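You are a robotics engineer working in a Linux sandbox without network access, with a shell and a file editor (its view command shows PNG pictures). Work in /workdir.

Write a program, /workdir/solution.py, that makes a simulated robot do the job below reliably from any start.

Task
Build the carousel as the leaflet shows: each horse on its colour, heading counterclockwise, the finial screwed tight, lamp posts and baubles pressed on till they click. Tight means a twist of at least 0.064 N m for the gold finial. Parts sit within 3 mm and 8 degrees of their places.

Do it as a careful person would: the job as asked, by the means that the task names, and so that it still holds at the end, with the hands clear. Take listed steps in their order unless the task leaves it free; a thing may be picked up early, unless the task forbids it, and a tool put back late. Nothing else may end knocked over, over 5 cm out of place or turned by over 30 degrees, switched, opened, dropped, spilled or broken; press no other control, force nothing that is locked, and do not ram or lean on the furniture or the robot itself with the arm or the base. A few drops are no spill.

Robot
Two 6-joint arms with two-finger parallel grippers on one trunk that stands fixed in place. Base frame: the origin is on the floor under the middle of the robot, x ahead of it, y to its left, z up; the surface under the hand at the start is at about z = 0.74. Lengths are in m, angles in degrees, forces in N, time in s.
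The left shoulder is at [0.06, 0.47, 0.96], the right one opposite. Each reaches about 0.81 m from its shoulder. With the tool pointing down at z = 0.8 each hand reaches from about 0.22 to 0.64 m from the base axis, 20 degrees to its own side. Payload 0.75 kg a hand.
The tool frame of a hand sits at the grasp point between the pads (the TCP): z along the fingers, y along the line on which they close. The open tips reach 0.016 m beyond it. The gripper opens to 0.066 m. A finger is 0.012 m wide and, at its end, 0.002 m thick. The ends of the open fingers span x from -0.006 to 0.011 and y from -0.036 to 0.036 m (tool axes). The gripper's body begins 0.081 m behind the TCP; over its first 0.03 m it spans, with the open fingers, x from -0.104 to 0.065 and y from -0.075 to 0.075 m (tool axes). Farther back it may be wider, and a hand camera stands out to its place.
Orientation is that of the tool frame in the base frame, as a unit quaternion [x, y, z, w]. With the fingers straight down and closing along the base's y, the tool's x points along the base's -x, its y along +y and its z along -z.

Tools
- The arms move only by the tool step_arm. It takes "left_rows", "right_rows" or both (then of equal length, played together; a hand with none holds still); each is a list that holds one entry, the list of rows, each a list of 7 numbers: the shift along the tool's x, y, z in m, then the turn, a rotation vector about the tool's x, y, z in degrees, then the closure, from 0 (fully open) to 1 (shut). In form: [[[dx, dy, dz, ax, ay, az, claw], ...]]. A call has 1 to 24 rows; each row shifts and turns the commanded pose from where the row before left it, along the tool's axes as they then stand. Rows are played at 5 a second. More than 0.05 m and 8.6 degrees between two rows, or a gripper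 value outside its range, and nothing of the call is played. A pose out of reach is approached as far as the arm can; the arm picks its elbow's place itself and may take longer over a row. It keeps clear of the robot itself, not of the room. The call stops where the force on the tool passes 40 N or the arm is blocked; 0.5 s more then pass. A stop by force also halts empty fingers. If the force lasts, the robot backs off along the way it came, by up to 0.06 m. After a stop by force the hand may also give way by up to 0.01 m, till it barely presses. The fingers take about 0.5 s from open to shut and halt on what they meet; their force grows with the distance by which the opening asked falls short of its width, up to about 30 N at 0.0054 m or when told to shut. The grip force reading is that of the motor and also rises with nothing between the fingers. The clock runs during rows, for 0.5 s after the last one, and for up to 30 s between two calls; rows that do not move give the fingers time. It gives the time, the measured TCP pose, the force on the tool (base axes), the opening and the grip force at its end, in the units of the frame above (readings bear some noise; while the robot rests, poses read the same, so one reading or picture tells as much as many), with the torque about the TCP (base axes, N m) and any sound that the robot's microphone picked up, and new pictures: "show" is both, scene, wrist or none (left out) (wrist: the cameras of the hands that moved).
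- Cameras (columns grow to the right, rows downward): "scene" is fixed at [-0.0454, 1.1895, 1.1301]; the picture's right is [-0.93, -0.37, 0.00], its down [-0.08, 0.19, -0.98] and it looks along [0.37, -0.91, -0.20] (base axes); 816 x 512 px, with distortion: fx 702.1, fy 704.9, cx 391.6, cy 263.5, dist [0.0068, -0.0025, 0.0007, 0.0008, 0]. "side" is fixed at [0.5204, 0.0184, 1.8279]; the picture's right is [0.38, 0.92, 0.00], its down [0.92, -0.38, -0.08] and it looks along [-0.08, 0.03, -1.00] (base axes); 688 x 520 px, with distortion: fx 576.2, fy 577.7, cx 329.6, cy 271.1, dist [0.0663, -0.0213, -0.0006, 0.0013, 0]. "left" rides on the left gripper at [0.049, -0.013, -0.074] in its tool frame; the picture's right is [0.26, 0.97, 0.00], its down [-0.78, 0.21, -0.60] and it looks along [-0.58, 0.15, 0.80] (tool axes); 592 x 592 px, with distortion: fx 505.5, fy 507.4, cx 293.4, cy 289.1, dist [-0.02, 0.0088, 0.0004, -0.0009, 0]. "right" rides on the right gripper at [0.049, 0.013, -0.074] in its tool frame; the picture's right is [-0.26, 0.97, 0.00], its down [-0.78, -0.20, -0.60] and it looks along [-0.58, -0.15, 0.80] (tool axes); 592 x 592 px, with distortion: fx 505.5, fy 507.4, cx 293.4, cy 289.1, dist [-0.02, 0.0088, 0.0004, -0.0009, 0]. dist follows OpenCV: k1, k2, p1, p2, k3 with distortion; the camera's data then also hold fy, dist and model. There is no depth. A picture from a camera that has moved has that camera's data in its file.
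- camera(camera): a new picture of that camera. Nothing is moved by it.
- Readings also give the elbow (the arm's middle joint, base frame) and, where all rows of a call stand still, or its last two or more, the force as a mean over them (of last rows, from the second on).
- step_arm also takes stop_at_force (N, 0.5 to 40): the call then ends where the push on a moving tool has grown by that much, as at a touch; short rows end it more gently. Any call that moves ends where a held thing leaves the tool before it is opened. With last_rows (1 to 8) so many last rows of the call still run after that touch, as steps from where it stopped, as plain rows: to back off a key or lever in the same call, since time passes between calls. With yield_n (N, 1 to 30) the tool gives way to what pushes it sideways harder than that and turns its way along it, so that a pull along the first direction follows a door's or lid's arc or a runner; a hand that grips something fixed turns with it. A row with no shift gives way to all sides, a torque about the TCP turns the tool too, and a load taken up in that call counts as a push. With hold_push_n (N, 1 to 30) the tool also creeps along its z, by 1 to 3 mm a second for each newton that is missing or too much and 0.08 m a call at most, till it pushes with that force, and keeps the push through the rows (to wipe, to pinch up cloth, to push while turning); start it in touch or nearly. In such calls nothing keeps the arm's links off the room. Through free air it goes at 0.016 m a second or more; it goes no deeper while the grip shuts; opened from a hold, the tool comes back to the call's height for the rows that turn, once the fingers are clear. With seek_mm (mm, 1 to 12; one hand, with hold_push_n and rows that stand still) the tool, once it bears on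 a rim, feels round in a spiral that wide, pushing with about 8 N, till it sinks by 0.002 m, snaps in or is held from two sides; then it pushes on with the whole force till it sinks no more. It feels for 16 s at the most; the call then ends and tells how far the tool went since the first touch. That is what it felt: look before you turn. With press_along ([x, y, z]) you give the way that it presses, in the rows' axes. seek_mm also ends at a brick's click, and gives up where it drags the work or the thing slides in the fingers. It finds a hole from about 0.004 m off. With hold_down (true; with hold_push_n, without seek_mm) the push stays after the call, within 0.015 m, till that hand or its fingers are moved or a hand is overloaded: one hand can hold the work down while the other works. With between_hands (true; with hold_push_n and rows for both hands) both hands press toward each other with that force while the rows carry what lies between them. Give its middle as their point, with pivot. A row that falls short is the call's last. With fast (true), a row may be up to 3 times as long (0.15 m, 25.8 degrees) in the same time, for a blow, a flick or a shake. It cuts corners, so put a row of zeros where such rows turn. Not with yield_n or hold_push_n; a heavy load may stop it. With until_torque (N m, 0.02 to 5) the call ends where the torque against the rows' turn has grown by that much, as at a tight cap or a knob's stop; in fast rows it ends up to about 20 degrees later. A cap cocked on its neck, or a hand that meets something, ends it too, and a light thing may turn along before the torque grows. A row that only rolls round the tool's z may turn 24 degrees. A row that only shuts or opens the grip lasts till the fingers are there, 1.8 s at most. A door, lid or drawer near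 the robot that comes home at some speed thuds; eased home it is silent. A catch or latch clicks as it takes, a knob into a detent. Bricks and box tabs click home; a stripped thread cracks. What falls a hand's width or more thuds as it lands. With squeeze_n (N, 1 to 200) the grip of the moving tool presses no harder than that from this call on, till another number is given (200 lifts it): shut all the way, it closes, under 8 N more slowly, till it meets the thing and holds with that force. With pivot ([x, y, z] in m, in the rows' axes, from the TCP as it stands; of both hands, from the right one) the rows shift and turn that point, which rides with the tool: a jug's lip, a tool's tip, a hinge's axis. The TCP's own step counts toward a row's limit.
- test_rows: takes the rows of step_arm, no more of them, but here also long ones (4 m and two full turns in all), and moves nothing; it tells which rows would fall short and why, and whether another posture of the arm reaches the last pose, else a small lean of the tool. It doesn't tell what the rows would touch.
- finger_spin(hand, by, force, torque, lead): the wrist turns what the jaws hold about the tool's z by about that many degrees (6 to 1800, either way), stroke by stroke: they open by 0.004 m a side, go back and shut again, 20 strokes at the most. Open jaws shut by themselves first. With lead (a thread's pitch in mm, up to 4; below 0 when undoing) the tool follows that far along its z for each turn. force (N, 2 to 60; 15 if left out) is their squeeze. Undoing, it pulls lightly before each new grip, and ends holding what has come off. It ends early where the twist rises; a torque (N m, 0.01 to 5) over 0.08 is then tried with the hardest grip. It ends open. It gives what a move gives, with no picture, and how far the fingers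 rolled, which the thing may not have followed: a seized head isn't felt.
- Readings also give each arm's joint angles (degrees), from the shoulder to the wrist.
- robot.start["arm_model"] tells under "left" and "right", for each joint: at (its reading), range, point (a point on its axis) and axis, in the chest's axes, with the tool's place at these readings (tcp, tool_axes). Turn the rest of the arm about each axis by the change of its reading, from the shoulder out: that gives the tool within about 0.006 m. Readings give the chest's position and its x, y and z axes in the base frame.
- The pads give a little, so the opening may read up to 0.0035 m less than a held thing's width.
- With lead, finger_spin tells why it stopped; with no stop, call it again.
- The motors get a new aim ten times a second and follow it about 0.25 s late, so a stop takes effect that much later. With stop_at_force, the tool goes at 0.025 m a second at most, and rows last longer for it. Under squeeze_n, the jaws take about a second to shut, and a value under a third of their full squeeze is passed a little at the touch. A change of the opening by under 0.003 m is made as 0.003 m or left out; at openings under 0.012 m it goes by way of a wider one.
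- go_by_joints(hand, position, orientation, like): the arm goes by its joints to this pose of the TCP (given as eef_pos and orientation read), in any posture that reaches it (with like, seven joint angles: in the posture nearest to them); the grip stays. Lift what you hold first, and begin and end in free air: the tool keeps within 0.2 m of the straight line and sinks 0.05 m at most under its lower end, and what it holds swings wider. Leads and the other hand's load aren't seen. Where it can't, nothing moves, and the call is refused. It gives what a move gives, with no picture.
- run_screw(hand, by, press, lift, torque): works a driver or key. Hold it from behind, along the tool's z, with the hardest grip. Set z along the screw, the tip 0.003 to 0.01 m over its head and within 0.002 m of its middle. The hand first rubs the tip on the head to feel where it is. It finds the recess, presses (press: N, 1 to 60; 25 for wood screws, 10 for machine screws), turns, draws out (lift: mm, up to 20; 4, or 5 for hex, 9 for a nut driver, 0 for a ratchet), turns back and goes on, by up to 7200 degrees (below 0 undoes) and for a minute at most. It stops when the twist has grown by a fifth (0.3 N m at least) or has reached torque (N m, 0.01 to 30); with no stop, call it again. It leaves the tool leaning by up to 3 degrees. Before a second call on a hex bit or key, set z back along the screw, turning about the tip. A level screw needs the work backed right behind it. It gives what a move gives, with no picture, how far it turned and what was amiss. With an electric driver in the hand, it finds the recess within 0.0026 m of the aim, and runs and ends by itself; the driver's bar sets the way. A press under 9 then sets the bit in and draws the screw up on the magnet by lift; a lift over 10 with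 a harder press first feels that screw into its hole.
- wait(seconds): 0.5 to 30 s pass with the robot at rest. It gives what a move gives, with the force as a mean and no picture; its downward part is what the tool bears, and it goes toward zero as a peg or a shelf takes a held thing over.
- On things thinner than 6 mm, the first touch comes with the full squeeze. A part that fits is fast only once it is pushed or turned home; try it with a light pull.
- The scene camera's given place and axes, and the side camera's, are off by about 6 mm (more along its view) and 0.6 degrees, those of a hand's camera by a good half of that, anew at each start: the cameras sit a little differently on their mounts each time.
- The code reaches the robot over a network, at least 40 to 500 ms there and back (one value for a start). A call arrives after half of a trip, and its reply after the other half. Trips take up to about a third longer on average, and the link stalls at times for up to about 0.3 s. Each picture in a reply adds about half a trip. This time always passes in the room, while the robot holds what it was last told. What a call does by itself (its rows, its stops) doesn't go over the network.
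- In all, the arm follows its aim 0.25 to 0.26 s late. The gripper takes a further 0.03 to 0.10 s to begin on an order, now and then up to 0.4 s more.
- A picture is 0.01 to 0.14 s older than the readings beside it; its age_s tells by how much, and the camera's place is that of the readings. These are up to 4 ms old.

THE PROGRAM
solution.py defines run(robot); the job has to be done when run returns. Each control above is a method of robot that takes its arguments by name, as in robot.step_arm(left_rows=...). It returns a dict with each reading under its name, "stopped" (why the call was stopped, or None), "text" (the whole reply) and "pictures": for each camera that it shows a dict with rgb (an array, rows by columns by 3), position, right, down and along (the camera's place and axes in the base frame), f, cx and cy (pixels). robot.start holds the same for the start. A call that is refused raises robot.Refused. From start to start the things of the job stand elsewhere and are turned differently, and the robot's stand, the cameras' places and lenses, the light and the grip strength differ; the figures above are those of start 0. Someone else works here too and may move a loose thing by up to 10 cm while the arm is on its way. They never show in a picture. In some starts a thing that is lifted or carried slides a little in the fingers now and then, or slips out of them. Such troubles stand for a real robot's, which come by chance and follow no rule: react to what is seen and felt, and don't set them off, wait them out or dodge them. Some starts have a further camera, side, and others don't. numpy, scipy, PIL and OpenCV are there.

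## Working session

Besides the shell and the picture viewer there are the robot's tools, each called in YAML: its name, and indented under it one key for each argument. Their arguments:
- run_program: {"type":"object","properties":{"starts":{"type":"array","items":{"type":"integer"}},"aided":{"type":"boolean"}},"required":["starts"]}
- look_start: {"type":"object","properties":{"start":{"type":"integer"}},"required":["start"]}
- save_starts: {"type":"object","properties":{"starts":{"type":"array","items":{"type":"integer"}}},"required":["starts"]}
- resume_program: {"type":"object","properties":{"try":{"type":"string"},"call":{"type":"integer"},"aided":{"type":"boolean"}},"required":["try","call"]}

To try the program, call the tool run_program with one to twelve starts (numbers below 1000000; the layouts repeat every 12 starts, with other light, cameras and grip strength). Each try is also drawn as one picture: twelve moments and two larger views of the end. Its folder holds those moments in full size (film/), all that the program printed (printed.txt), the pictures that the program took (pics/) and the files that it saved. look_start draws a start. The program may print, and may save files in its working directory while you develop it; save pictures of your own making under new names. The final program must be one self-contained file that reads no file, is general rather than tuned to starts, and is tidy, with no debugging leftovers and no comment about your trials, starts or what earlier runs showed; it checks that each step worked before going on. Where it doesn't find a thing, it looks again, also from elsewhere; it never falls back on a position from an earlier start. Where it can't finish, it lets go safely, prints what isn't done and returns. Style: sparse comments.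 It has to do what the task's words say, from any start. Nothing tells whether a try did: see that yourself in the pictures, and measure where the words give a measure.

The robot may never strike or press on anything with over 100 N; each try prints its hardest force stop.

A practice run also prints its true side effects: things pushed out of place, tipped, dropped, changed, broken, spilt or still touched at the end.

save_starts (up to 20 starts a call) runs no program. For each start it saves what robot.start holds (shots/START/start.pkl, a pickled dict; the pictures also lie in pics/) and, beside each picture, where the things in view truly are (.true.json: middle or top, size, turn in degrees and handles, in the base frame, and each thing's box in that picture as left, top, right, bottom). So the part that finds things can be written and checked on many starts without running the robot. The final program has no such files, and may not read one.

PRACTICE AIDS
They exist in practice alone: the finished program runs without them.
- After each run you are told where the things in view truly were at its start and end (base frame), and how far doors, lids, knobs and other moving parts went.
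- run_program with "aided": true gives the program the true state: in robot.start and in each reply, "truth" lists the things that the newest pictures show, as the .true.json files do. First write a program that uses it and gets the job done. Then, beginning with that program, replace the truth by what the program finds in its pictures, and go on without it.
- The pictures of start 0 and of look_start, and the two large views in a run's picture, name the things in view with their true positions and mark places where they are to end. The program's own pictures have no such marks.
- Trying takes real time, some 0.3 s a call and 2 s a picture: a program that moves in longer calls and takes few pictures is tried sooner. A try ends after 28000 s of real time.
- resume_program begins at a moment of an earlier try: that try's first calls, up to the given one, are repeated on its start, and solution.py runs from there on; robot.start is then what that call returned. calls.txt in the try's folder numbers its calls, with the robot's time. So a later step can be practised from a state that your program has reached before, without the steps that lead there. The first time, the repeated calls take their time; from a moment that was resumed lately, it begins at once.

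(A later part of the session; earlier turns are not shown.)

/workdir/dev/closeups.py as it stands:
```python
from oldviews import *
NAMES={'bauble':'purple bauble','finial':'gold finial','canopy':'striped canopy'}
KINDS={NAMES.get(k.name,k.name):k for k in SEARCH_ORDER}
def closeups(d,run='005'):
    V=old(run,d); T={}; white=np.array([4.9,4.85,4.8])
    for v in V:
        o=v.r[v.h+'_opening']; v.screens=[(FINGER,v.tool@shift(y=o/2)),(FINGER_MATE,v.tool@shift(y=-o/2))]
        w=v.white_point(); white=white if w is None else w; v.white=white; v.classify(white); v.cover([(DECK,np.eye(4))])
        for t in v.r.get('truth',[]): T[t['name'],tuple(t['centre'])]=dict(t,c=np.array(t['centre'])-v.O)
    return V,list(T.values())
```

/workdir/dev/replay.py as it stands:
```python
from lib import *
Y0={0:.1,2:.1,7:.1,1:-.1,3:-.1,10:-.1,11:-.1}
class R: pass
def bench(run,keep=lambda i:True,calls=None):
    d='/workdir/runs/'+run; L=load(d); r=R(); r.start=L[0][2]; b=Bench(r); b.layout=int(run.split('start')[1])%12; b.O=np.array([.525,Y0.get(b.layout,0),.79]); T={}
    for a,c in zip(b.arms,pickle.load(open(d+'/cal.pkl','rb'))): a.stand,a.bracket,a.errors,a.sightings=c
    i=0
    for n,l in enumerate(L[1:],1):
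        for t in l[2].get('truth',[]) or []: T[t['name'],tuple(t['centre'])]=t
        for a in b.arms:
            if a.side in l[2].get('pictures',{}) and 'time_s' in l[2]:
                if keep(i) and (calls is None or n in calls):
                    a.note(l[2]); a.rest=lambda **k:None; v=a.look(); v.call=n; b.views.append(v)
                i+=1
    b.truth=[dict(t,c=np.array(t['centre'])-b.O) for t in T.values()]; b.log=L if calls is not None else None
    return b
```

View /workdir/start0/pics/000_side.png

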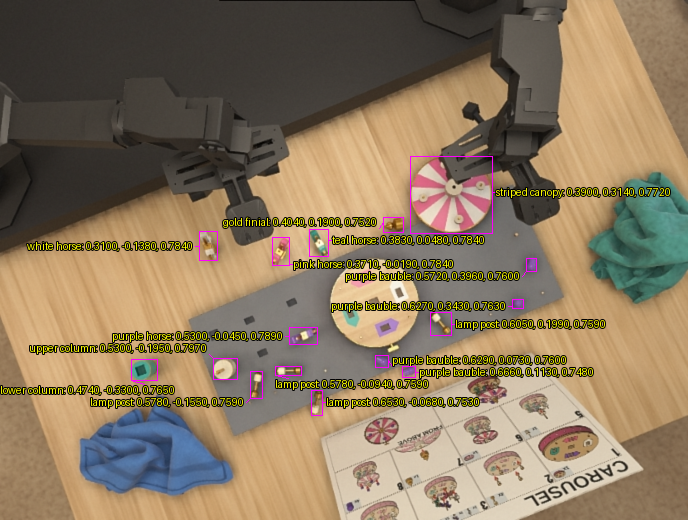

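```bash
cd /workdir/dev; cat gt.py t10.py; cat ../runs/022_start0/out.txt | grep -v "look\|park" | head -60 | cut -c1-170; ls ../runs
```

```text
from closeups import *
from replay import bench
MID={'lamp post':(0,0,23),'purple bauble':(0,0,11),'gold finial':(0,0,17.5),'lower column':(0,0,25),'upper column':(0,0,52),'striped canopy':(0,0,23)}
def mid(name): return np.array(MID.get(name,(5,0,44)))*MM
def cprior(kind,name,c,tilt,s=.8):
    def prior(pose):
        S=np.diag(np.repeat([1/(s*MM),1/(8*DEG)],3)**2); pull=np.zeros(6); pull[:3]=c-apply(pose,mid(name)[None])[0]; z=pose[:3,2]
        if not kind.period: S[3:,3:]+=1e6*np.outer(z,z)
        if tilt==0: S[3,3]+=1e5; S[4,4]+=1e5; pull[3:]=between(z,np.array([0,0,1.]))
        else: a=unit(np.cross([0,0,1],z)); S[3:,3:]+=np.outer(a,a)/(.7*DEG)**2; pull[3:]=a*(tilt*DEG-np.arccos(z[2]))
        return S,pull
    return prior
def truthpose(t,views):
    k=KINDS[t['name']]; near=best_views(t['c'],views,6)
    if not near: return None
    if t['tilt']==0: P=turn(Z,np.array([t['yaw']*DEG]))
    else:
        az,sp=combos(range(0,360,6),range(0,90,15) if k.period else [0])*DEG; P=turn(Z,az)@turn(Y,t['tilt']*DEG)@turn(Z,sp)
        if k is CANOPY: P=turn(Z,az)@turn(Y,t['tilt']*DEG)@turn(Z,t['yaw']*DEG-az)
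    P=shift(*t['c'])@P@shift(*-mid(t['name']))
    s=likeness(k.shape,P,near,300); best=[]
    starts=[P[s.argmax()]]
    if t['tilt'] and k in (BAUBLE,LOWER): starts+=[shift(*t['c'])@turn(Z,a*DEG)@shift(*-t['c'])@starts[0] for a in range(45,360,45)]
    for p in starts:
        p,met,n,_=fit_shape(k.shape,p,near[:5],cprior(k,t['name'],t['c'],t['tilt']),(),(6,4,3,2)); best.append((met,p))
    return max(best,key=lambda b:b[0])
if __name__=='__main__':
  for s in sys.argv[1:]:
    if s[0]=='c': V,T=closeups(s[1])
    else:
        b=bench('010_start'+s); V,T=b.views,b.truth
        for v in V: v.cover([(DECK,np.eye(4))])
    out=[]; line=''
    for t in sorted(T,key=lambda t:t['name']):
        r=truthpose(t,V)
        if r: out.append((t,r[1])); line+=' %s%.2f'%(t['name'].split()[0][:2]+t['name'].split()[1][0],r[0])+(('[%d]'%(wrap(np.arctan2(r[1][1,2],r[1][0,2])-t['yaw']*DEG)/DEG)) if t['tilt']>30 else '')
    print(s,line); pickle.dump(out,open(f'gt{s}.pkl','wb'))
from gt import *
for s in sys.argv[1:]:
    b=bench(f'010_start{s}'); things=[(DECK,np.eye(4))]; G=pickle.load(open(f'gt{s}.pkl','rb')); line=''; t0=time.process_time(); res=[]
    for v in b.views: v.cover(things)
    bare=poll(SEARCH_AREA,b.views,[WOOD,GREY]); clutter=cv2.morphologyEx(np.uint8(bare<.35),cv2.MORPH_OPEN,disc_mask(7)); clutter=cv2.dilate(clutter,disc_mask(2))>0; clutter&=(norm(SEARCH_AREA[...,:2],axis=2)>.105)
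    zone=(np.abs(SEARCH_AREA[...,:2]-(-.06,0))<(.27,.56)).all(2)
    for k in SEARCH_ORDER:
        for v in b.views: v.cover(things)
        n=4 if k in(POST,BAUBLE) else 1; f=search(k,b.views,things,n,zone&(bare<.3) if k is CANOPY else zone&(cv2.dilate(np.uint8((bare<.5)&~clutter),disc_mask(2))>0)&~clutter); tr=[(t,p) for t,p in G if KINDS[t['name']] is k]
        line+=' '+''.join(w[:2] for w in k.name.split())+':'
        for p,q in f:
            m=shift(*k.shape.middle); t,g=min(tr,key=lambda x:norm(gap(x[1]@m,p@m)[:3])); e=norm(gap(g@m,p@m)[:3])/MM; a=norm(between(p[:3,2],g[:3,2]))/DEG
            y=abs(wrap(untwist(inv(g)@p)[5],k.period))/DEG if k.period else 0
            line+='%d'%(q*100)+('(e%.0f,a%.0f,y%.0f)'%(e,a,y) if e>2.5 or a>8 or y>6 else '')+','; things.append((k.shape,p)); res.append((k.name,p,q))
        if k is CANOPY: clutter&=norm(SEARCH_AREA[...,:2]-f[0][0][:2,3],axis=2)>.11
        line+='MISS'*(n-len(f))
    print(s,'%.0fs'%(time.process_time()-t0),line); pickle.dump(res,open(f'det{s}.pkl','wb'))
131 t227 let_go/slacken l op22.2 g30 F[-3.  0.  0.] part [ -0.3  -0.  133. ] tilt [-0.3 -0.1]
132 t228 run/let_go l op35.4 g0 F[-7.  2.  0.] part [ -0.7   0.3 133.6] tilt [-0.2 -0. ]
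133 t230 run/let_go l op35.4 g0 F[ 0.  0. -4.] tool [  3.8  15.4 178.5]
TT free fin 69.0 0.922 can 90.0 col 0.0 []
136 t235 <module>/run l op41.4 g0 F[ 5. -2. -4.] tool [  3.6  15.4 180. ]
137 t237 <module>/run l op41.4 g0 F[-0.  0. -4.] tool [-136.  -118.9  326.2]
138 t239 <module>/run l op41.4 g0 F[-10.  14.  -3.] tool [ -2.5  -1.1 187.4]
139 t241 <module>/run l op35.4 g0 F[ 12. -16.   1.] tool [ -2.6  -1.8 153.7]
TT at fin 69.0 0.922 can 90.0 col 0.0 []
    refine run/measure finial q0.68 [ -1.6  -0.  132.2] tilt [-0.5 -0.5] change [-1.2 -0.2  0.2] [ 0.5 -0.5 -0. ] [np.float64(0.76)]
141 t244 <module>/run l op23.4 g8 F[ 1. -0.  0.] tool [ -3.1  -1.4 153.4]
142 t250 <module>/run l op23.1 g9 F[-14.   6.  -0.] tool [  1.1   2.9 152.9]
PP 10 0.05 z132.2 op23.4 g9 [ -0.6   0.5 133.7] [  0.   -0.1 133.2] Mz 0.08 20 None
143 t252 <module>/run l op35.1 g0 F[-15.   7.  -2.] tool [  0.6   3.1 153.1]
144 t256 <module>/run l op35.1 g0 F[-10.  13.  -2.] tool [ -2.9  -0.8 153.9]
TT 0 fin -80.0 0.922 can 84.0 col -6.0 []
    refine run/measure finial q0.71 [ -2.1  -0.8 130.9] tilt [-0.5 -0.4] change [-1.7 -1.  -1.3] [ 0.4 -0.5 -0. ] [np.float64(0.25)]
146 t260 <module>/run l op23.4 g8 F[-5.  7. -0.] tool [ -3.   -1.7 154.2]
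147 t265 <module>/run l op23.4 g8 F[-14.   7.   0.] tool [  0.3   3.  153.7]
PP 10 0.05 z130.9 op23.4 g8 [ -0.4   0.2 134.5] [ -0.9  -0.  133.9] Mz 0.11 20 None
148 t266 <module>/run l op35.4 g0 F[-15.   7.  -2.] tool [  0.5   3.8 151.9]
149 t271 <module>/run l op35.4 g0 F[-10.  13.  -1.] tool [ -2.8  -0.8 153.1]
TT 1 fin 130.0 0.921 can 84.0 col -6.0 []
    refine run/measure finial q0.70 [ -1.6   0.2 130.8] tilt [-0.4  0. ] change [-1.2 -0.1 -0. ] [-0.  -0.4 -0. ] [np.float64(0.25)]
151 t274 <module>/run l op22.8 g8 F[-6.  8. -0.] tool [ -2.9  -2.5 154.3]
152 t283 <module>/run l op22.8 g8 F[-14.   6.  -0.] tool [  1.4   3.3 154. ]
PP 10 0.05 z130.8 op22.8 g8 [ -0.3  -0.6 134.6] [  0.3   0.4 134.3] Mz 0.12 20 None
153 t285 <module>/run l op34.8 g0 F[-14.   7.  -2.] tool [  0.4   3.3 152.8]
154 t290 <module>/run l op34.8 g0 F[-10.  13.  -2.] tool [ -2.7  -1.1 153.3]
TT 2 fin -20.0 0.921 can 84.0 col -6.0 []
    refine run/measure finial q0.70 [ -2.1  -0.8 130.1] tilt [-0.4 -0.5] change [-1.7 -1.  -0.8] [ 0.5 -0.4 -0. ] [np.float64(0.23)]
156 t293 <module>/run l op23.1 g8 F[-5.  7.  0.] tool [ -2.3  -1.5 153.6]
157 t302 <module>/run l op23.1 g8 F[-14.   6.   0.] tool [  0.6   3.  153. ]
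PP 10 0.05 z130.1 op23.1 g8 [  0.2   0.4 133.9] [ -0.5   0.  133.3] Mz 0.04 20 None
158 t303 <module>/run l op35.1 g0 F[-15.   7.  -1.] tool [  0.    4.1 151.5]
159 t308 <module>/run l op35.1 g0 F[-10.  13.  -2.] tool [ -3.2  -1.1 152.7]
TT 3 fin -168.0 0.92 can 84.0 col -6.0 []
    refine run/measure finial q0.71 [ -1.7  -0.2 130.5] tilt [-0.4 -0.3] change [-1.3 -0.4  0.4] [ 0.3 -0.4 -0. ] [np.float64(0.24)]
161 t311 <module>/run l op23.4 g8 F[ 1. -1.  2.] tool [ -1.4  -2.4 152.7]
162 t320 <module>/run l op23.4 g8 F[-14.   7.   1.] tool [  0.7   2.7 152.6]
PP 10 0.05 z130.5 op23.4 g8 [  1.4  -0.4 133. ] [ -0.5  -0.3 132.9] Mz 0.14 20 None
163 t321 <module>/run l op34.5 g0 F[-15.   7.  -1.] tool [  0.5   3.6 151.6]
164 t326 <module>/run l op34.5 g0 F[-10.  13.  -1.] tool [ -3.   -1.  152.2]
TT 4 fin 42.0 0.92 can 84.0 col -6.0 []
    refine run/measure finial q0.69 [ -1.4   0.1 129.7] tilt [-0.5  0. ] change [-1.  -0.2 -0.8] [-0.  -0.5 -0. ] [np.float64(0.24)]
166 t330 <module>/run l op22.8 g8 F[ 5. -6.  3.] tool [ -2.6  -2.8 152.7]
167 t335 <module>/run l op22.8 g9 F[-13.   6.   1.] tool [  1.3   3.6 152. ]
PP 10 0.08 z129.7 op22.8 g9 [  0.   -0.9 133. ] [  0.2   0.6 132.3] Mz 0.06 20 None
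168 t336 <module>/run l op34.8 g0 F[-3.  2.  2.] tool [  1.3   3.2 152.2]
169 t341 <module>/run l op34.8 g0 F[-10.  13.  -1.] tool [ -2.4   0.2 151.3]
TT 5 fin -107.0 0.919 can 84.0 col -6.0 []
    refine run/measure finial q0.70 [ -1.6  -0.2 129.6] tilt [-0.5 -0.4] change [-1.2 -0.4 -0.1] [ 0.4 -0.5 -0. ] [np.float64(0.22)]
171 t344 <module>/run l op23.1 g8 F[-10.  14.   0.] tool [ -2.6  -0.9 151.2]
172 t351 <module>/run l op23.1 g9 F[-14.   6.  -0.] tool [  0.5   3.  150.6]
PP 10 0.08 z129.6 op23.1 g9 [ -0.    1.1 131.4] [ -0.6   0.  130.9] Mz 0.08 20 None
173 t352 <module>/run l op35.1 g0 F[-4.  2.  0.] tool [  0.7   3.  150.7]
174 t357 <module>/run l op35.1 g0 F[-10.  13.  -2.] tool [ -2.5  -1.4 152. ]
TT 6 fin 104.0 0.919 can 84.0 col -6.0 []
    refine run/measure finial q0.70 [ -1.3   0.2 128.6] tilt [-0.6 -0.1] change [-0.8 -0.  -1. ] [ 0.1 -0.6 -0. ] [np.float64(0.23)]
176 t361 <module>/run l op23.4 g8 F[ 3. -4.  2.] tool [ -1.8  -2.5 152.2]
003_start0
004_start0
004_start1
004_start4
005_start0
005_start1
005_start4
006_start4
007_start0
007_start1
007_start4
008_start0
008_start1
008_start4
009_start1
009_start4
010_start0
010_start1
010_start10
010_start11
010_start2
010_start3
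010_start4
010_start5
010_start6
010_start7
010_start8
010_start9
011_start0
011_start4
012_start4
013_start0
013_start2
013_start4
013_start5
014_start4
014_start5
015_start0
015_start4
015_start6
015_start7
016_start0
016_start11
016_start4
017_start0
018_start0
019_start4
020_start4
020_start5
021_start4
021_start5
022_start0
023_start0
```

```bash
cd /workdir; ls runs/022_start0 | grep -v jpg | head -20; cat runs/022_start0/solution.py 2>/dev/null; cat runs/016_start0/solution.py 2>/dev/null; cat dev/t28.py dev/t27.py | head -60
```

```text
calls.txt
film
film.png
log.pkl
out.txt
pics
printed.txt
solution.py
import sys; sys.path.insert(0,'/workdir/dev')
from x import *
def tr(b,w,base,tag):
    v=b.witness(w,*base); T={t['name']:t for t in w.reply['truth']}; f=T['gold finial']
    print('TT',tag,'fin',f['yaw'],f['foot_top_z'][0],'can',T['striped canopy']['yaw'],'col',T.get('upper column',{}).get('yaw'),w.sounds)
    return v
def run(robot):
    b=restore(robot,Fitter,0,'finial'); P=lambda k:[p for p in b.parts if p.kind is k]
    ca,fi=P(CANOPY)[0],P(FINIAL)[0]; base=(ca.shape,ca.pose); arm=b.arms[0]; w=b.arms[1]
    pose=shift(*arm.held()[:2,3],.132)
    b.let_go(arm,pose,FINGER_ROOM); v=tr(b,w,base,'free')
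    T=b.terrain(fi); b.park(w)
    S=[b.sweeps(arm,pose,h,T) for h in holds(FINIAL)]
    k=int(np.argmax([len(s) for s in S])); hold=holds(FINIAL)[k]
    tools=S[k]; op=FINIAL.width+FINGER_ROOM
    arm.rest(2,op+6*MM); b.move(arm,arm.joints(raised(tools[0],HOVER))); arm.glide(raised(tools[0],15*MM),raised(tools[0],2*MM),opening=op)
    v=tr(b,arm,base,'at')
    plan=[(10,.05)]*5+[(10,.08)]*5+[(4,.08)]*8+[(6,.08),(8,.08),(10,.08),(14,.08),(14,0),(20,0),(30,0),(30,0)]
    for i,(sq,tq) in enumerate(plan):
        p,q=b.measure(fi,pose,[v],(1,1,3,2,2,2)); pose=shift(*pose[:2,3],p[2,3]); tools=raised(tools,pose[2,3]+2*MM-(tools[0]@hold)[2,3])
        arm.rest(4,0,squeeze_n=sq); p0=(arm.tool()@hold)[:3,3]/MM; o=arm.opening
        arm.glide(*raised(tools[1:],-1*MM),**({'until_torque':tq} if tq else {}))
        j=int(np.argmin([norm(gap(t,arm.tool())[3:]) for t in tools]))
        print('PP',sq,tq,'z%.1f'%(p[2,3]/MM),'op%.1f g%.0f'%(o/MM,arm.reply['left_grip_force']),np.round(p0,1),np.round((arm.tool()@hold)[:3,3]/MM,1),'Mz',arm.wrench[5],j,arm.reply['stopped'])
        arm.rest(2,op)
        arm.glide(*tools[j::-1])
        v=tr(b,arm,base,i)
import sys; sys.path.insert(0,'/workdir/dev')
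from x import *
def bring(b,part,goals,base):
    arm,goal=b.fetch(part,goals); print('FETCHED',part.kind.name,desc(goal@inv(arm.hold)),np.round(arm.joints(goal@inv(arm.hold))/DEG)); mouth=part.kind.mouth
    b.move(arm,arm.joints(raised(goal,mouth+HOVER)@inv(arm.hold)))
    goal=b.enter(arm,goal,base); print('ENTERED',np.round(goal[:3,3]/MM,1)); return arm,goal
def install(b,part,goals,base):
    arm,goal=bring(b,part,goals,base); w=b.other(arm)
    if part.kind in (POST,BAUBLE): print('CLICK',b.click(arm,goal))
    else: arm.bear(goal@inv(arm.hold),arm.hold[:3,3],2)
    b.let_go(arm,goal,RELEASE_ROOM)
    ok=b.inspect(w,part,base); print('TRUE',ok,truth(b,w,part.kind.name,goal[:3,3])); assert ok
def upright(p): return shift(*p[:3,3])@turn(Z,np.arctan2(p[1,0],p[0,0]))
def run(robot):
    b=setup(robot,Fitter); s=b.layout; D=(DECK,np.eye(4)); P=lambda k:[p for p in b.parts if p.kind is k]
    lo,up,ca,fi=P(LOWER)[0],P(UPPER)[0],P(CANOPY)[0],P(FINIAL)[0]
    install(b,lo,shift(z=-.010)[None],D)
    install(b,up,raised(upright(lo.pose),.04)[None],(lo.shape,lo.pose))
    install(b,ca,shift(*up.pose[:2,3],.08)[None],(up.shape,up.pose))
    checkpoint(b,'canopy')
    base=(ca.shape,ca.pose)
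    arm,goal=bring(b,fi,shift(*ca.pose[:2,3],.126)[None],base)
    checkpoint(b,'finial')
    v=b.witness(b.other(arm),*base); print([t for t in b.other(arm).reply['truth'] if 'finial' in t['name']])
from x import *
for d in sorted(glob.glob('/workdir/runs/01[1-5]_start*'))+['/workdir/runs/022_start0']:
    try: L=load(d)
    except Exception as e: continue
    b=offline(int(d.split('start')[1]),Hands); c=0
    for i,(n,k,r,_) in enumerate(L):
        if r and r.get('stopped') and n=='step_arm' and c<2:
            side='left' if 'left_rows' in k else 'right'; a=b.arms[side=='right']; a.note(r); aim=links(a.q)[2]; out=[]; c+=1
            for n2,k2,r2,_ in L[i+1:i+7]:
                if n2=='go_by_joints' and k2['hand']==side: break
                if side+'_rows' in k2 and r2:
                    for row in k2[side+'_rows'][0]: aim=aim@twist(np.r_[np.round(row[:3],4),np.array(row[3:6])*DEG])
                    a.note(r2); out.append('%.0f(%.0f)'%((links(a.q)[2]-aim)[2,3]/MM,a.wrench[2]))
                    if r2['stopped']: break
            print(d[-12:],i,[x for x in k if 'rows' not in x],r['stopped'][10:70],'meas-cmd z:',*out,'sag %.0f'%((links(a.q)[2]-links(a.q-sag(a.q))[2])[2,3]/MM))
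from x import *
for s in (0,4,1):
    b=offline(s,Fitter); P=lambda k:[p for p in b.parts if p.kind is k]
    for k,z in ((LOWER,-.01),(UPPER,.03),(CANOPY,.08)): P(k)[0].pose=shift(z=z)
    for k in range(4): P(HORSES[k])[0].pose=turn(Z,k*90*DEG)@shift(.048,0,-.010)@turn(Z,90*DEG)
    T=b.terrain(P(FINIAL)[0])
    for a in b.arms: print(s,a.side,[(round(sl/DEG),round((len(b.sweeps(a,shift(z=.13),h,T))-1)*7.5)) for sl,h in zip(SLANTS,holds(FINIAL)) if len(b.sweeps(a,shift(z=.13),h,T))>1])
```

```bash
cd /workdir; grep -n "PP\|TT\|STOP" runs/022_start0/out.txt | tail -32 | cut -c1-200; grep -v "look\|park" runs/023_start0/out.txt | tail -45 | cut -c1-220 | head -30
```

```text
100:TT 10 fin -134.0 0.917 can 84.0 col -6.0 []
104:PP 4 0.08 z127.6 op23.1 g5 [  0.2   0.1 129.1] [ -1.1  -0.  128.9] Mz 0.08 20 None
108:TT 11 fin 76.0 0.917 can 84.0 col -6.0 []
112:PP 4 0.08 z126.6 op23.1 g3 [ -0.5  -0.8 129.6] [ -0.7  -0.1 128.5] Mz 0.09 20 None
116:TT 12 fin -73.0 0.917 can 84.0 col -6.0 []
120:PP 4 0.08 z126.7 op23.7 g4 [  0.6   0.3 128.6] [ -0.4  -0.5 128.2] Mz 0.12 20 None
124:TT 13 fin 139.0 0.916 can 84.0 col -6.0 []
128:PP 4 0.08 z126.4 op23.4 g5 [ -0.    0.3 129.4] [ -0.1   0.2 128.8] Mz 0.1 20 None
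132:TT 14 fin -11.0 0.916 can 84.0 col -6.0 []
136:PP 4 0.08 z125.7 op23.4 g3 [  0.8  -0.5 128. ] [ -0.5   0.2 126.5] Mz 0.1 20 None
140:TT 15 fin -18.0 0.916 can 84.0 col -6.0 []
144:PP 4 0.08 z125.9 op23.4 g4 [  1.9   0.  127.9] [ -0.7   0.6 126.4] Mz 0.11 20 None
148:TT 16 fin -19.0 0.916 can 84.0 col -6.0 []
152:PP 4 0.08 z125.7 op23.4 g3 [  0.5   0.1 128. ] [ -1.1  -0.  126.7] Mz 0.14 20 None
156:TT 17 fin -19.0 0.916 can 84.0 col -6.0 []
160:PP 6 0.08 z125.9 op23.1 g4 [ -0.5   1.1 128.8] [ -0.7   0.5 127.7] Mz 0.16 20 None
164:TT 18 fin -25.0 0.916 can 84.0 col -6.0 []
168:PP 8 0.08 z125.6 op23.4 g6 [  0.1   0.3 127.7] [  0.1   1.5 127. ] Mz 0.17 20 None
172:TT 19 fin -25.0 0.916 can 84.0 col -5.0 []
175:242 t582 <module>/run l op23.4 g11 F[11. -4.  3.] tool [  1.9   3.5 146.9] STOP stopped in row 20 (left hand): the torque grew by the amount asked; the commanded pose is now the measured one {'sto
176:PP 10 0.08 z125.6 op23.4 g11 [ -0.   -0.1 128.1] [  1.6   0.1 127.2] Mz -0.11 18 stopped in row 20 (left hand): the torque grew by the amount asked; the commanded pose is now the measured one
180:TT 20 fin -26.0 0.916 can 84.0 col -6.0 []
184:PP 14 0.08 z125.8 op15.0 g14 [ -0.1  -1.7 141.6] [ -0.2  -0.7 141.9] Mz 0.17 20 None
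188:TT 21 fin -25.0 0.916 can 85.0 col -4.0 []
192:PP 14 0 z124.9 op15.0 g14 [  0.6  -1.7 142.5] [ -1.2  -2.4 142. ] Mz 0.21 20 None
196:TT 22 fin -26.0 0.916 can 85.0 col -4.0 []
200:PP 20 0 z125.9 op14.7 g18 [  0.7  -2.6 142.2] [ -0.3  -0.8 142.5] Mz 0.15 20 None
204:TT 23 fin -26.0 0.916 can 86.0 col -4.0 []
208:PP 30 0 z125.8 op14.4 g30 [ -0.5  -1.  143.2] [ -0.4  -2.8 143.2] Mz 0.21 20 None
212:TT 24 fin -33.0 0.916 can 87.0 col -3.0 []
216:PP 30 0 z125.7 op14.4 g30 [  0.7  -2.2 143.4] [ -1.   -0.7 143.2] Mz 0.24 20 None
220:TT 25 fin -33.0 0.916 can 87.0 col -2.0 []
    refine grasp/feel_hold bauble q0.71 [ 38.9 302.1  16.2] tilt [ 42.5 -35.8] change [ 0.1  0.8 -2.4] [-3.4 -4.9 -2.2] [0]
FETCHED az -93 lean 69 roll -2 camunder [ 0.05 -0.    0.1 ]
143 t682 <module>/run l op14.4 g30 F[-13.   5.  -1.] part [ 55.5  36.1 212.2] tilt [-2.2  0.2]
144 t683 <module>/run l op14.4 g30 F[-3.  1.  1.] part [ 52.7  -5.5 143.3] tilt [-0.4 -0.1]
145 t684 run/line_up l op14.4 g30 F[ 2. -2.  2.] part [ 54.8  -2.2 117.4] tilt [-0.2 -0.2]
146 t686 line_up/watch r op39.3 g0 F[ -8. -10.  -2.] tool [-55.2 -63.8 165.8]
148 t690 line_up/watch r op39.3 g0 F[-14.  -9.  -0.] tool [ 71.4 -86.6 150.8]
    refine line_up/measure bauble q0.80 [ 53.8  -1.3 117.2] tilt [ 2.6 -5.5] change [-1.   0.9 -0.1] [5.4 2.9 0. ] [np.float64(0.82), np.float64(0.84)]
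150 t693 poise/land l op14.4 g30 F[-12.   4.   1.] part [ 52.7  -2.6 110.1] tilt [-0.1  0. ]
151 t695 poise/land l op14.4 g30 F[-13.   4.   2.] part [ 54.1  -2.1 110. ] tilt [-0.2  0.1]
152 t698 poise/land l op14.4 g30 F[-12.   3.   3.] part [ 54.9  -2.8 111.3] tilt [ 0. -0.]
153 t700 peck/land l op14.4 g30 F[-11.   3.   2.] part [ 53.9  -3.  104.8] tilt [-0.  -0.2]
154 t701 run/peck l op14.4 g30 F[-6.  1.  2.] part [ 54.3  -3.1 104.9] tilt [-0.3  0. ]
155 t703 peck/land l op14.4 g30 F[-11.   4.   3.] part [ 53.2  -2.9 105. ] tilt [0.1 0. ]
156 t704 run/peck l op14.4 g30 F[-7.  3.  1.] part [ 54.2  -2.8 104.7] tilt [-0.   0.1]
157 t706 peck/land l op14.4 g30 F[-14.   4.   2.] part [ 55.2  -3.2 104.4] tilt [ 0.2 -0.3]
158 t708 run/peck l op14.4 g29 F[-4.  1.  3.] part [ 55.6  -3.4 104.1] tilt [-0.3  0. ]
TT peck [('lower ', [0.0, 0.0, 15.0], 0), ('upper ', [1.0, 0.0, 82.0], 1), ('stripe', [2.0, 0.0, 103.0], 1), ('gold f', [2.0, 0.0, 143.0], 1), ('purple', [56.0, -4.0, 116.0], 3)] []
160 t710 <module>/run l op14.4 g30 F[ 4. -2.  2.] part [ 54.8  -3.4 102.2] tilt [-0.2  0. ]
TT down [('lower ', [0.0, 0.0, 15.0], 0), ('upper ', [1.0, 0.0, 82.0], 0), ('stripe', [1.0, 0.0, 103.0], 0), ('gold f', [1.0, 0.0, 143.0], 0), ('purple', [55.0, -4.0, 114.0], 3)] []
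162 t712 <module>/run l op14.4 g30 F[-3.  0.  5.] part [ 54.6  -2.4 100.6] tilt [0.1 0. ]
TT 4 [('lower ', [0.0, 0.0, 15.0], 0), ('upper ', [1.0, 0.0, 82.0], 1), ('stripe', [2.0, 1.0, 103.0], 1), ('gold f', [2.0, 0.0, 143.0], 1), ('purple', [55.0, -2.0, 112.0], 2)] []
164 t714 <module>/run l op14.4 g30 F[ 4. -1.  6.] part [56.3  0.1 99.4] tilt [ 0.3 -0.1]
TT 7 [('lower ', [0.0, 0.0, 15.0], 0), ('upper ', [2.0, 1.0, 82.0], 3), ('stripe', [3.0, 1.0, 103.0], 3), ('gold f', [5.0, 1.0, 144.0], 3), ('purple', [57.0, 0.0, 111.0], 2)] []
166 t716 <module>/run l op14.4 g30 F[ 4. -2. 10.] part [58.7  3.8 96.7] tilt [0.8 0.3]
TT 10 [('lower ', [0.0, 1.0, 15.0], 1), ('upper ', [4.0, 3.0, 83.0], 6), ('stripe', [6.0, 4.0, 104.0], 6), ('gold f', [9.0, 5.0, 144.0], 6), ('purple', [59.0, 4.0, 109.0], 2)] []
168 t718 <module>/run l op14.4 g30 F[ 4. -0. 12.] part [61.1  5.8 95.5] tilt [0.9 0.5]
TT 13 [('lower ', [-1.0, 1.0, 15.0], 1), ('upper ', [6.0, 4.0, 83.0], 9), ('stripe', [9.0, 6.0, 104.0], 9), ('gold f', [14.0, 8.0, 144.0], 9), ('purple', [62.0, 7.0, 107.0], 1)] []
170 t720 <module>/run l op14.4 g30 F[ 1. -0. 13.] part [64.9 10.8 92.2] tilt [1.3 0.4]
TT 16 [('lower ', [-1.0, 1.0, 15.0], 2), ('upper ', [8.0, 7.0, 84.0], 13), ('stripe', [13.0, 10.0, 104.0], 13), ('gold f', [20.0, 15.0, 144.0], 13), ('purple', [66.0, 12.0, 104.0], 4)] []
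```

```bash
cd /workdir; grep -n "def bear" -A16 src_bak5/40_arm.py; grep -v "look\|park\|watch" runs/016_start4/out.txt | grep -B3 -A6 "bear" | cut -c1-150 | head -70
```

```text
237:    def bear(self, tool, point, force, **options):
238-        """Goes on down to a pose, and there pushes with about this force."""
239-        aims = self.course([tool], 4 * MM)
240-        return self.play(aims + [aims[-1] + self.give(force * DOWN, point)] * 2, **options)
241-
242-    def locate(self, view):
243-        """Gives a view of this arm its camera's pose and the fingers that stand in it."""
244-        tool = self.tool(view.q)
245-        view.pose = tool @ self.mount
246-        view.screens = [(FINGER, tool @ shift(y=view.opening / 2)), (FINGER_MATE, tool @ shift(y=-view.opening / 2))]
247-
248-    def look(self):
249-        self.rest(show="wrist")
250-        view = View(self.reply["pictures"][self.side])
251-        view.arm, view.q, view.opening = self, self.q, self.opening
252-        self.locate(view)
253-        white = view.white_point()
```

```bash
cd /workdir; for r in 016_start4 016_start0 016_start11; do grep -v "look\|park\|watch" runs/$r/out.txt | grep -B2 -A3 "ENTERED" | cut -c1-150;  grep "TRUE\|FETCHED" runs/$r/out.txt | cut -c1-150; done | sed 's/  */ /g'
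```

```text
 24 t43 enter/peck r op33.0 g30 F[-5. -9. 2.] part [ 0.7 -0.6 -5.6] tilt [ 0.1 -0. ]
 refine bring/enter lower column q0.70 [ 0.6 0.1 -3.7] tilt [0.4 0.1] change [-0. 0.7 1.9] [-0.2 0.3 0. ] [np.float64(0.83)]
ENTERED [ 0.7 -0.6 -10. ]
 26 t46 install/bear r op33.0 g30 F[-4. -5. 6.] part [ 0.3 0.1 -12. ] tilt [0. 0.]
 27 t47 let_go/slacken r op33.0 g31 F[-5. -7. -2.] part [ -0.1 -0.8 -11.6] tilt [0.3 0.3]
 28 t48 install/let_go r op39.0 g0 F[ 7. 11. -2.] part [ 0.2 2.1 -9.9] tilt [ 0. -0.4]
--
 64 t111 peck/land r op32.1 g30 F[-12. -10. 2.] part [-1.1 -3.2 36.9] tilt [0.1 0.2]
 refine bring/enter upper column q0.35 [-0.4 -2.2 37.5] tilt [ 0.4 -1. ] change [0.8 1. 0.7] [ 1.2 0.3 -0. ] [np.float64(0.68)]
ENTERED [-1.1 -3.2 29.6]
 66 t113 install/bear r op32.1 g30 F[2. 2. 5.] part [ 0.5 -0.7 34.4] tilt [-0.3 -1.1]
 67 t114 let_go/slacken r op32.1 g30 F[ 7. 6. -0.] part [-0. 0.1 35. ] tilt [-0.4 -1.4]
 68 t116 install/let_go r op39.3 g0 F[ 8. 7. -2.] part [ 1.6 -0.8 32.9] tilt [-0.5 -1.3]
--
 95 t165 peck/land l op28.8 g30 F[ 16. -12. 2.] part [ -1.9 1.9 131. ] tilt [0. 0.2]
 refine bring/enter canopy q0.60 [ -2. 0.6 131.1] tilt [0.2 0. ] change [-0.1 -1.3 0.1] [ 0.1 0.2 -0.2] [np.float64(0.72)]
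ENTERED [-1.9 1.9 80. ]
 97 t170 install/bear l op28.8 g30 F[-2. 2. 4.] part [-2.5 1.1 80.1] tilt [-0.1 0.3]
 98 t171 let_go/slacken l op28.8 g31 F[-6. 5. -2.] part [-2.9 1.7 80.4] tilt [-0.1 0.1]
 99 t172 install/let_go l op34.8 g0 F[ 2. -1. -0.] part [-2.6 1.2 80.6] tilt [-0.1 0.3]
--
129 t225 peck/land l op22.2 g30 F[-12. 4. 2.] part [ 0.4 -0.3 131.3] tilt [-0.1 0.1]
 refine bring/enter finial q0.72 [ -0.2 -0.5 132.7] tilt [-0.3 0.4] change [-0.6 -0.2 1.4] [-0.3 -0.2 -0. ] [np.float64(0.85)]
ENTERED [ 0.4 -0.3 126. ]
CHECKPOINT finial 130
[{'name': 'gold finial', 'centre': [0.526, 0.1, 0.94], 'size': [0.024, 0.024, 0.035], 'yaw': 69.0, 'tilt': 0, 'foot_top_z': [0.922, 0.957]}]
FETCHED lower column az 36 lean 46 roll 0 camover [ 54. 63. 42. -22. 31. -149.]
TRUE True (array([ 0., 0., 15.]), 0, 0.0)
FETCHED upper column az 74 lean 53 roll 0 camover [ 43. 58. 47. 50. 32. 117.]
TRUE True (array([ 0., 0., 82.]), 0, -3.0)
FETCHED canopy az -75 lean 14 roll 0 camover [ -36. 43. 52. -9. 72. -138.]
TRUE True None
FETCHED finial az -103 lean 81 roll 0 camover [-18. 52. 67. -83. 81. -61.]
 79 t165 enter/peck r op32.5 g29 F[5. 4. 4.] part [ 1.4 1.2 -2.7] tilt [-0.9 -0.2]
 refine bring/enter lower column q0.22 [ 1.2 0.3 -3. ] tilt [-0.1 2.7] change [-0.2 -0.9 -0.3] [-2.9 0.8 -0. ] [np.float64(0.8)]
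ENTERED [ 1.4 1.2 -10. ]
 81 t168 install/bear r op32.5 g30 F[-1. -2. 7.] part [ 4.8 2.9 -6. ] tilt [-0.8 -0.1]
 82 t169 let_go/slacken r op32.5 g29 F[-2. -1. -0.] part [ 4.5 2.6 -6. ] tilt [-0.8 0.1]
 83 t170 install/let_go r op38.7 g0 F[ 4. 3. -1.] part [ 5.1 3.1 -5.7] tilt [-1. -0.1]
FETCHED lower column az -8 lean 14 roll -1 camover [ 43. 50. 55. -12. 65. -114.]
TRUE False (array([15., 16., 17.]), 90, 128.0)
```

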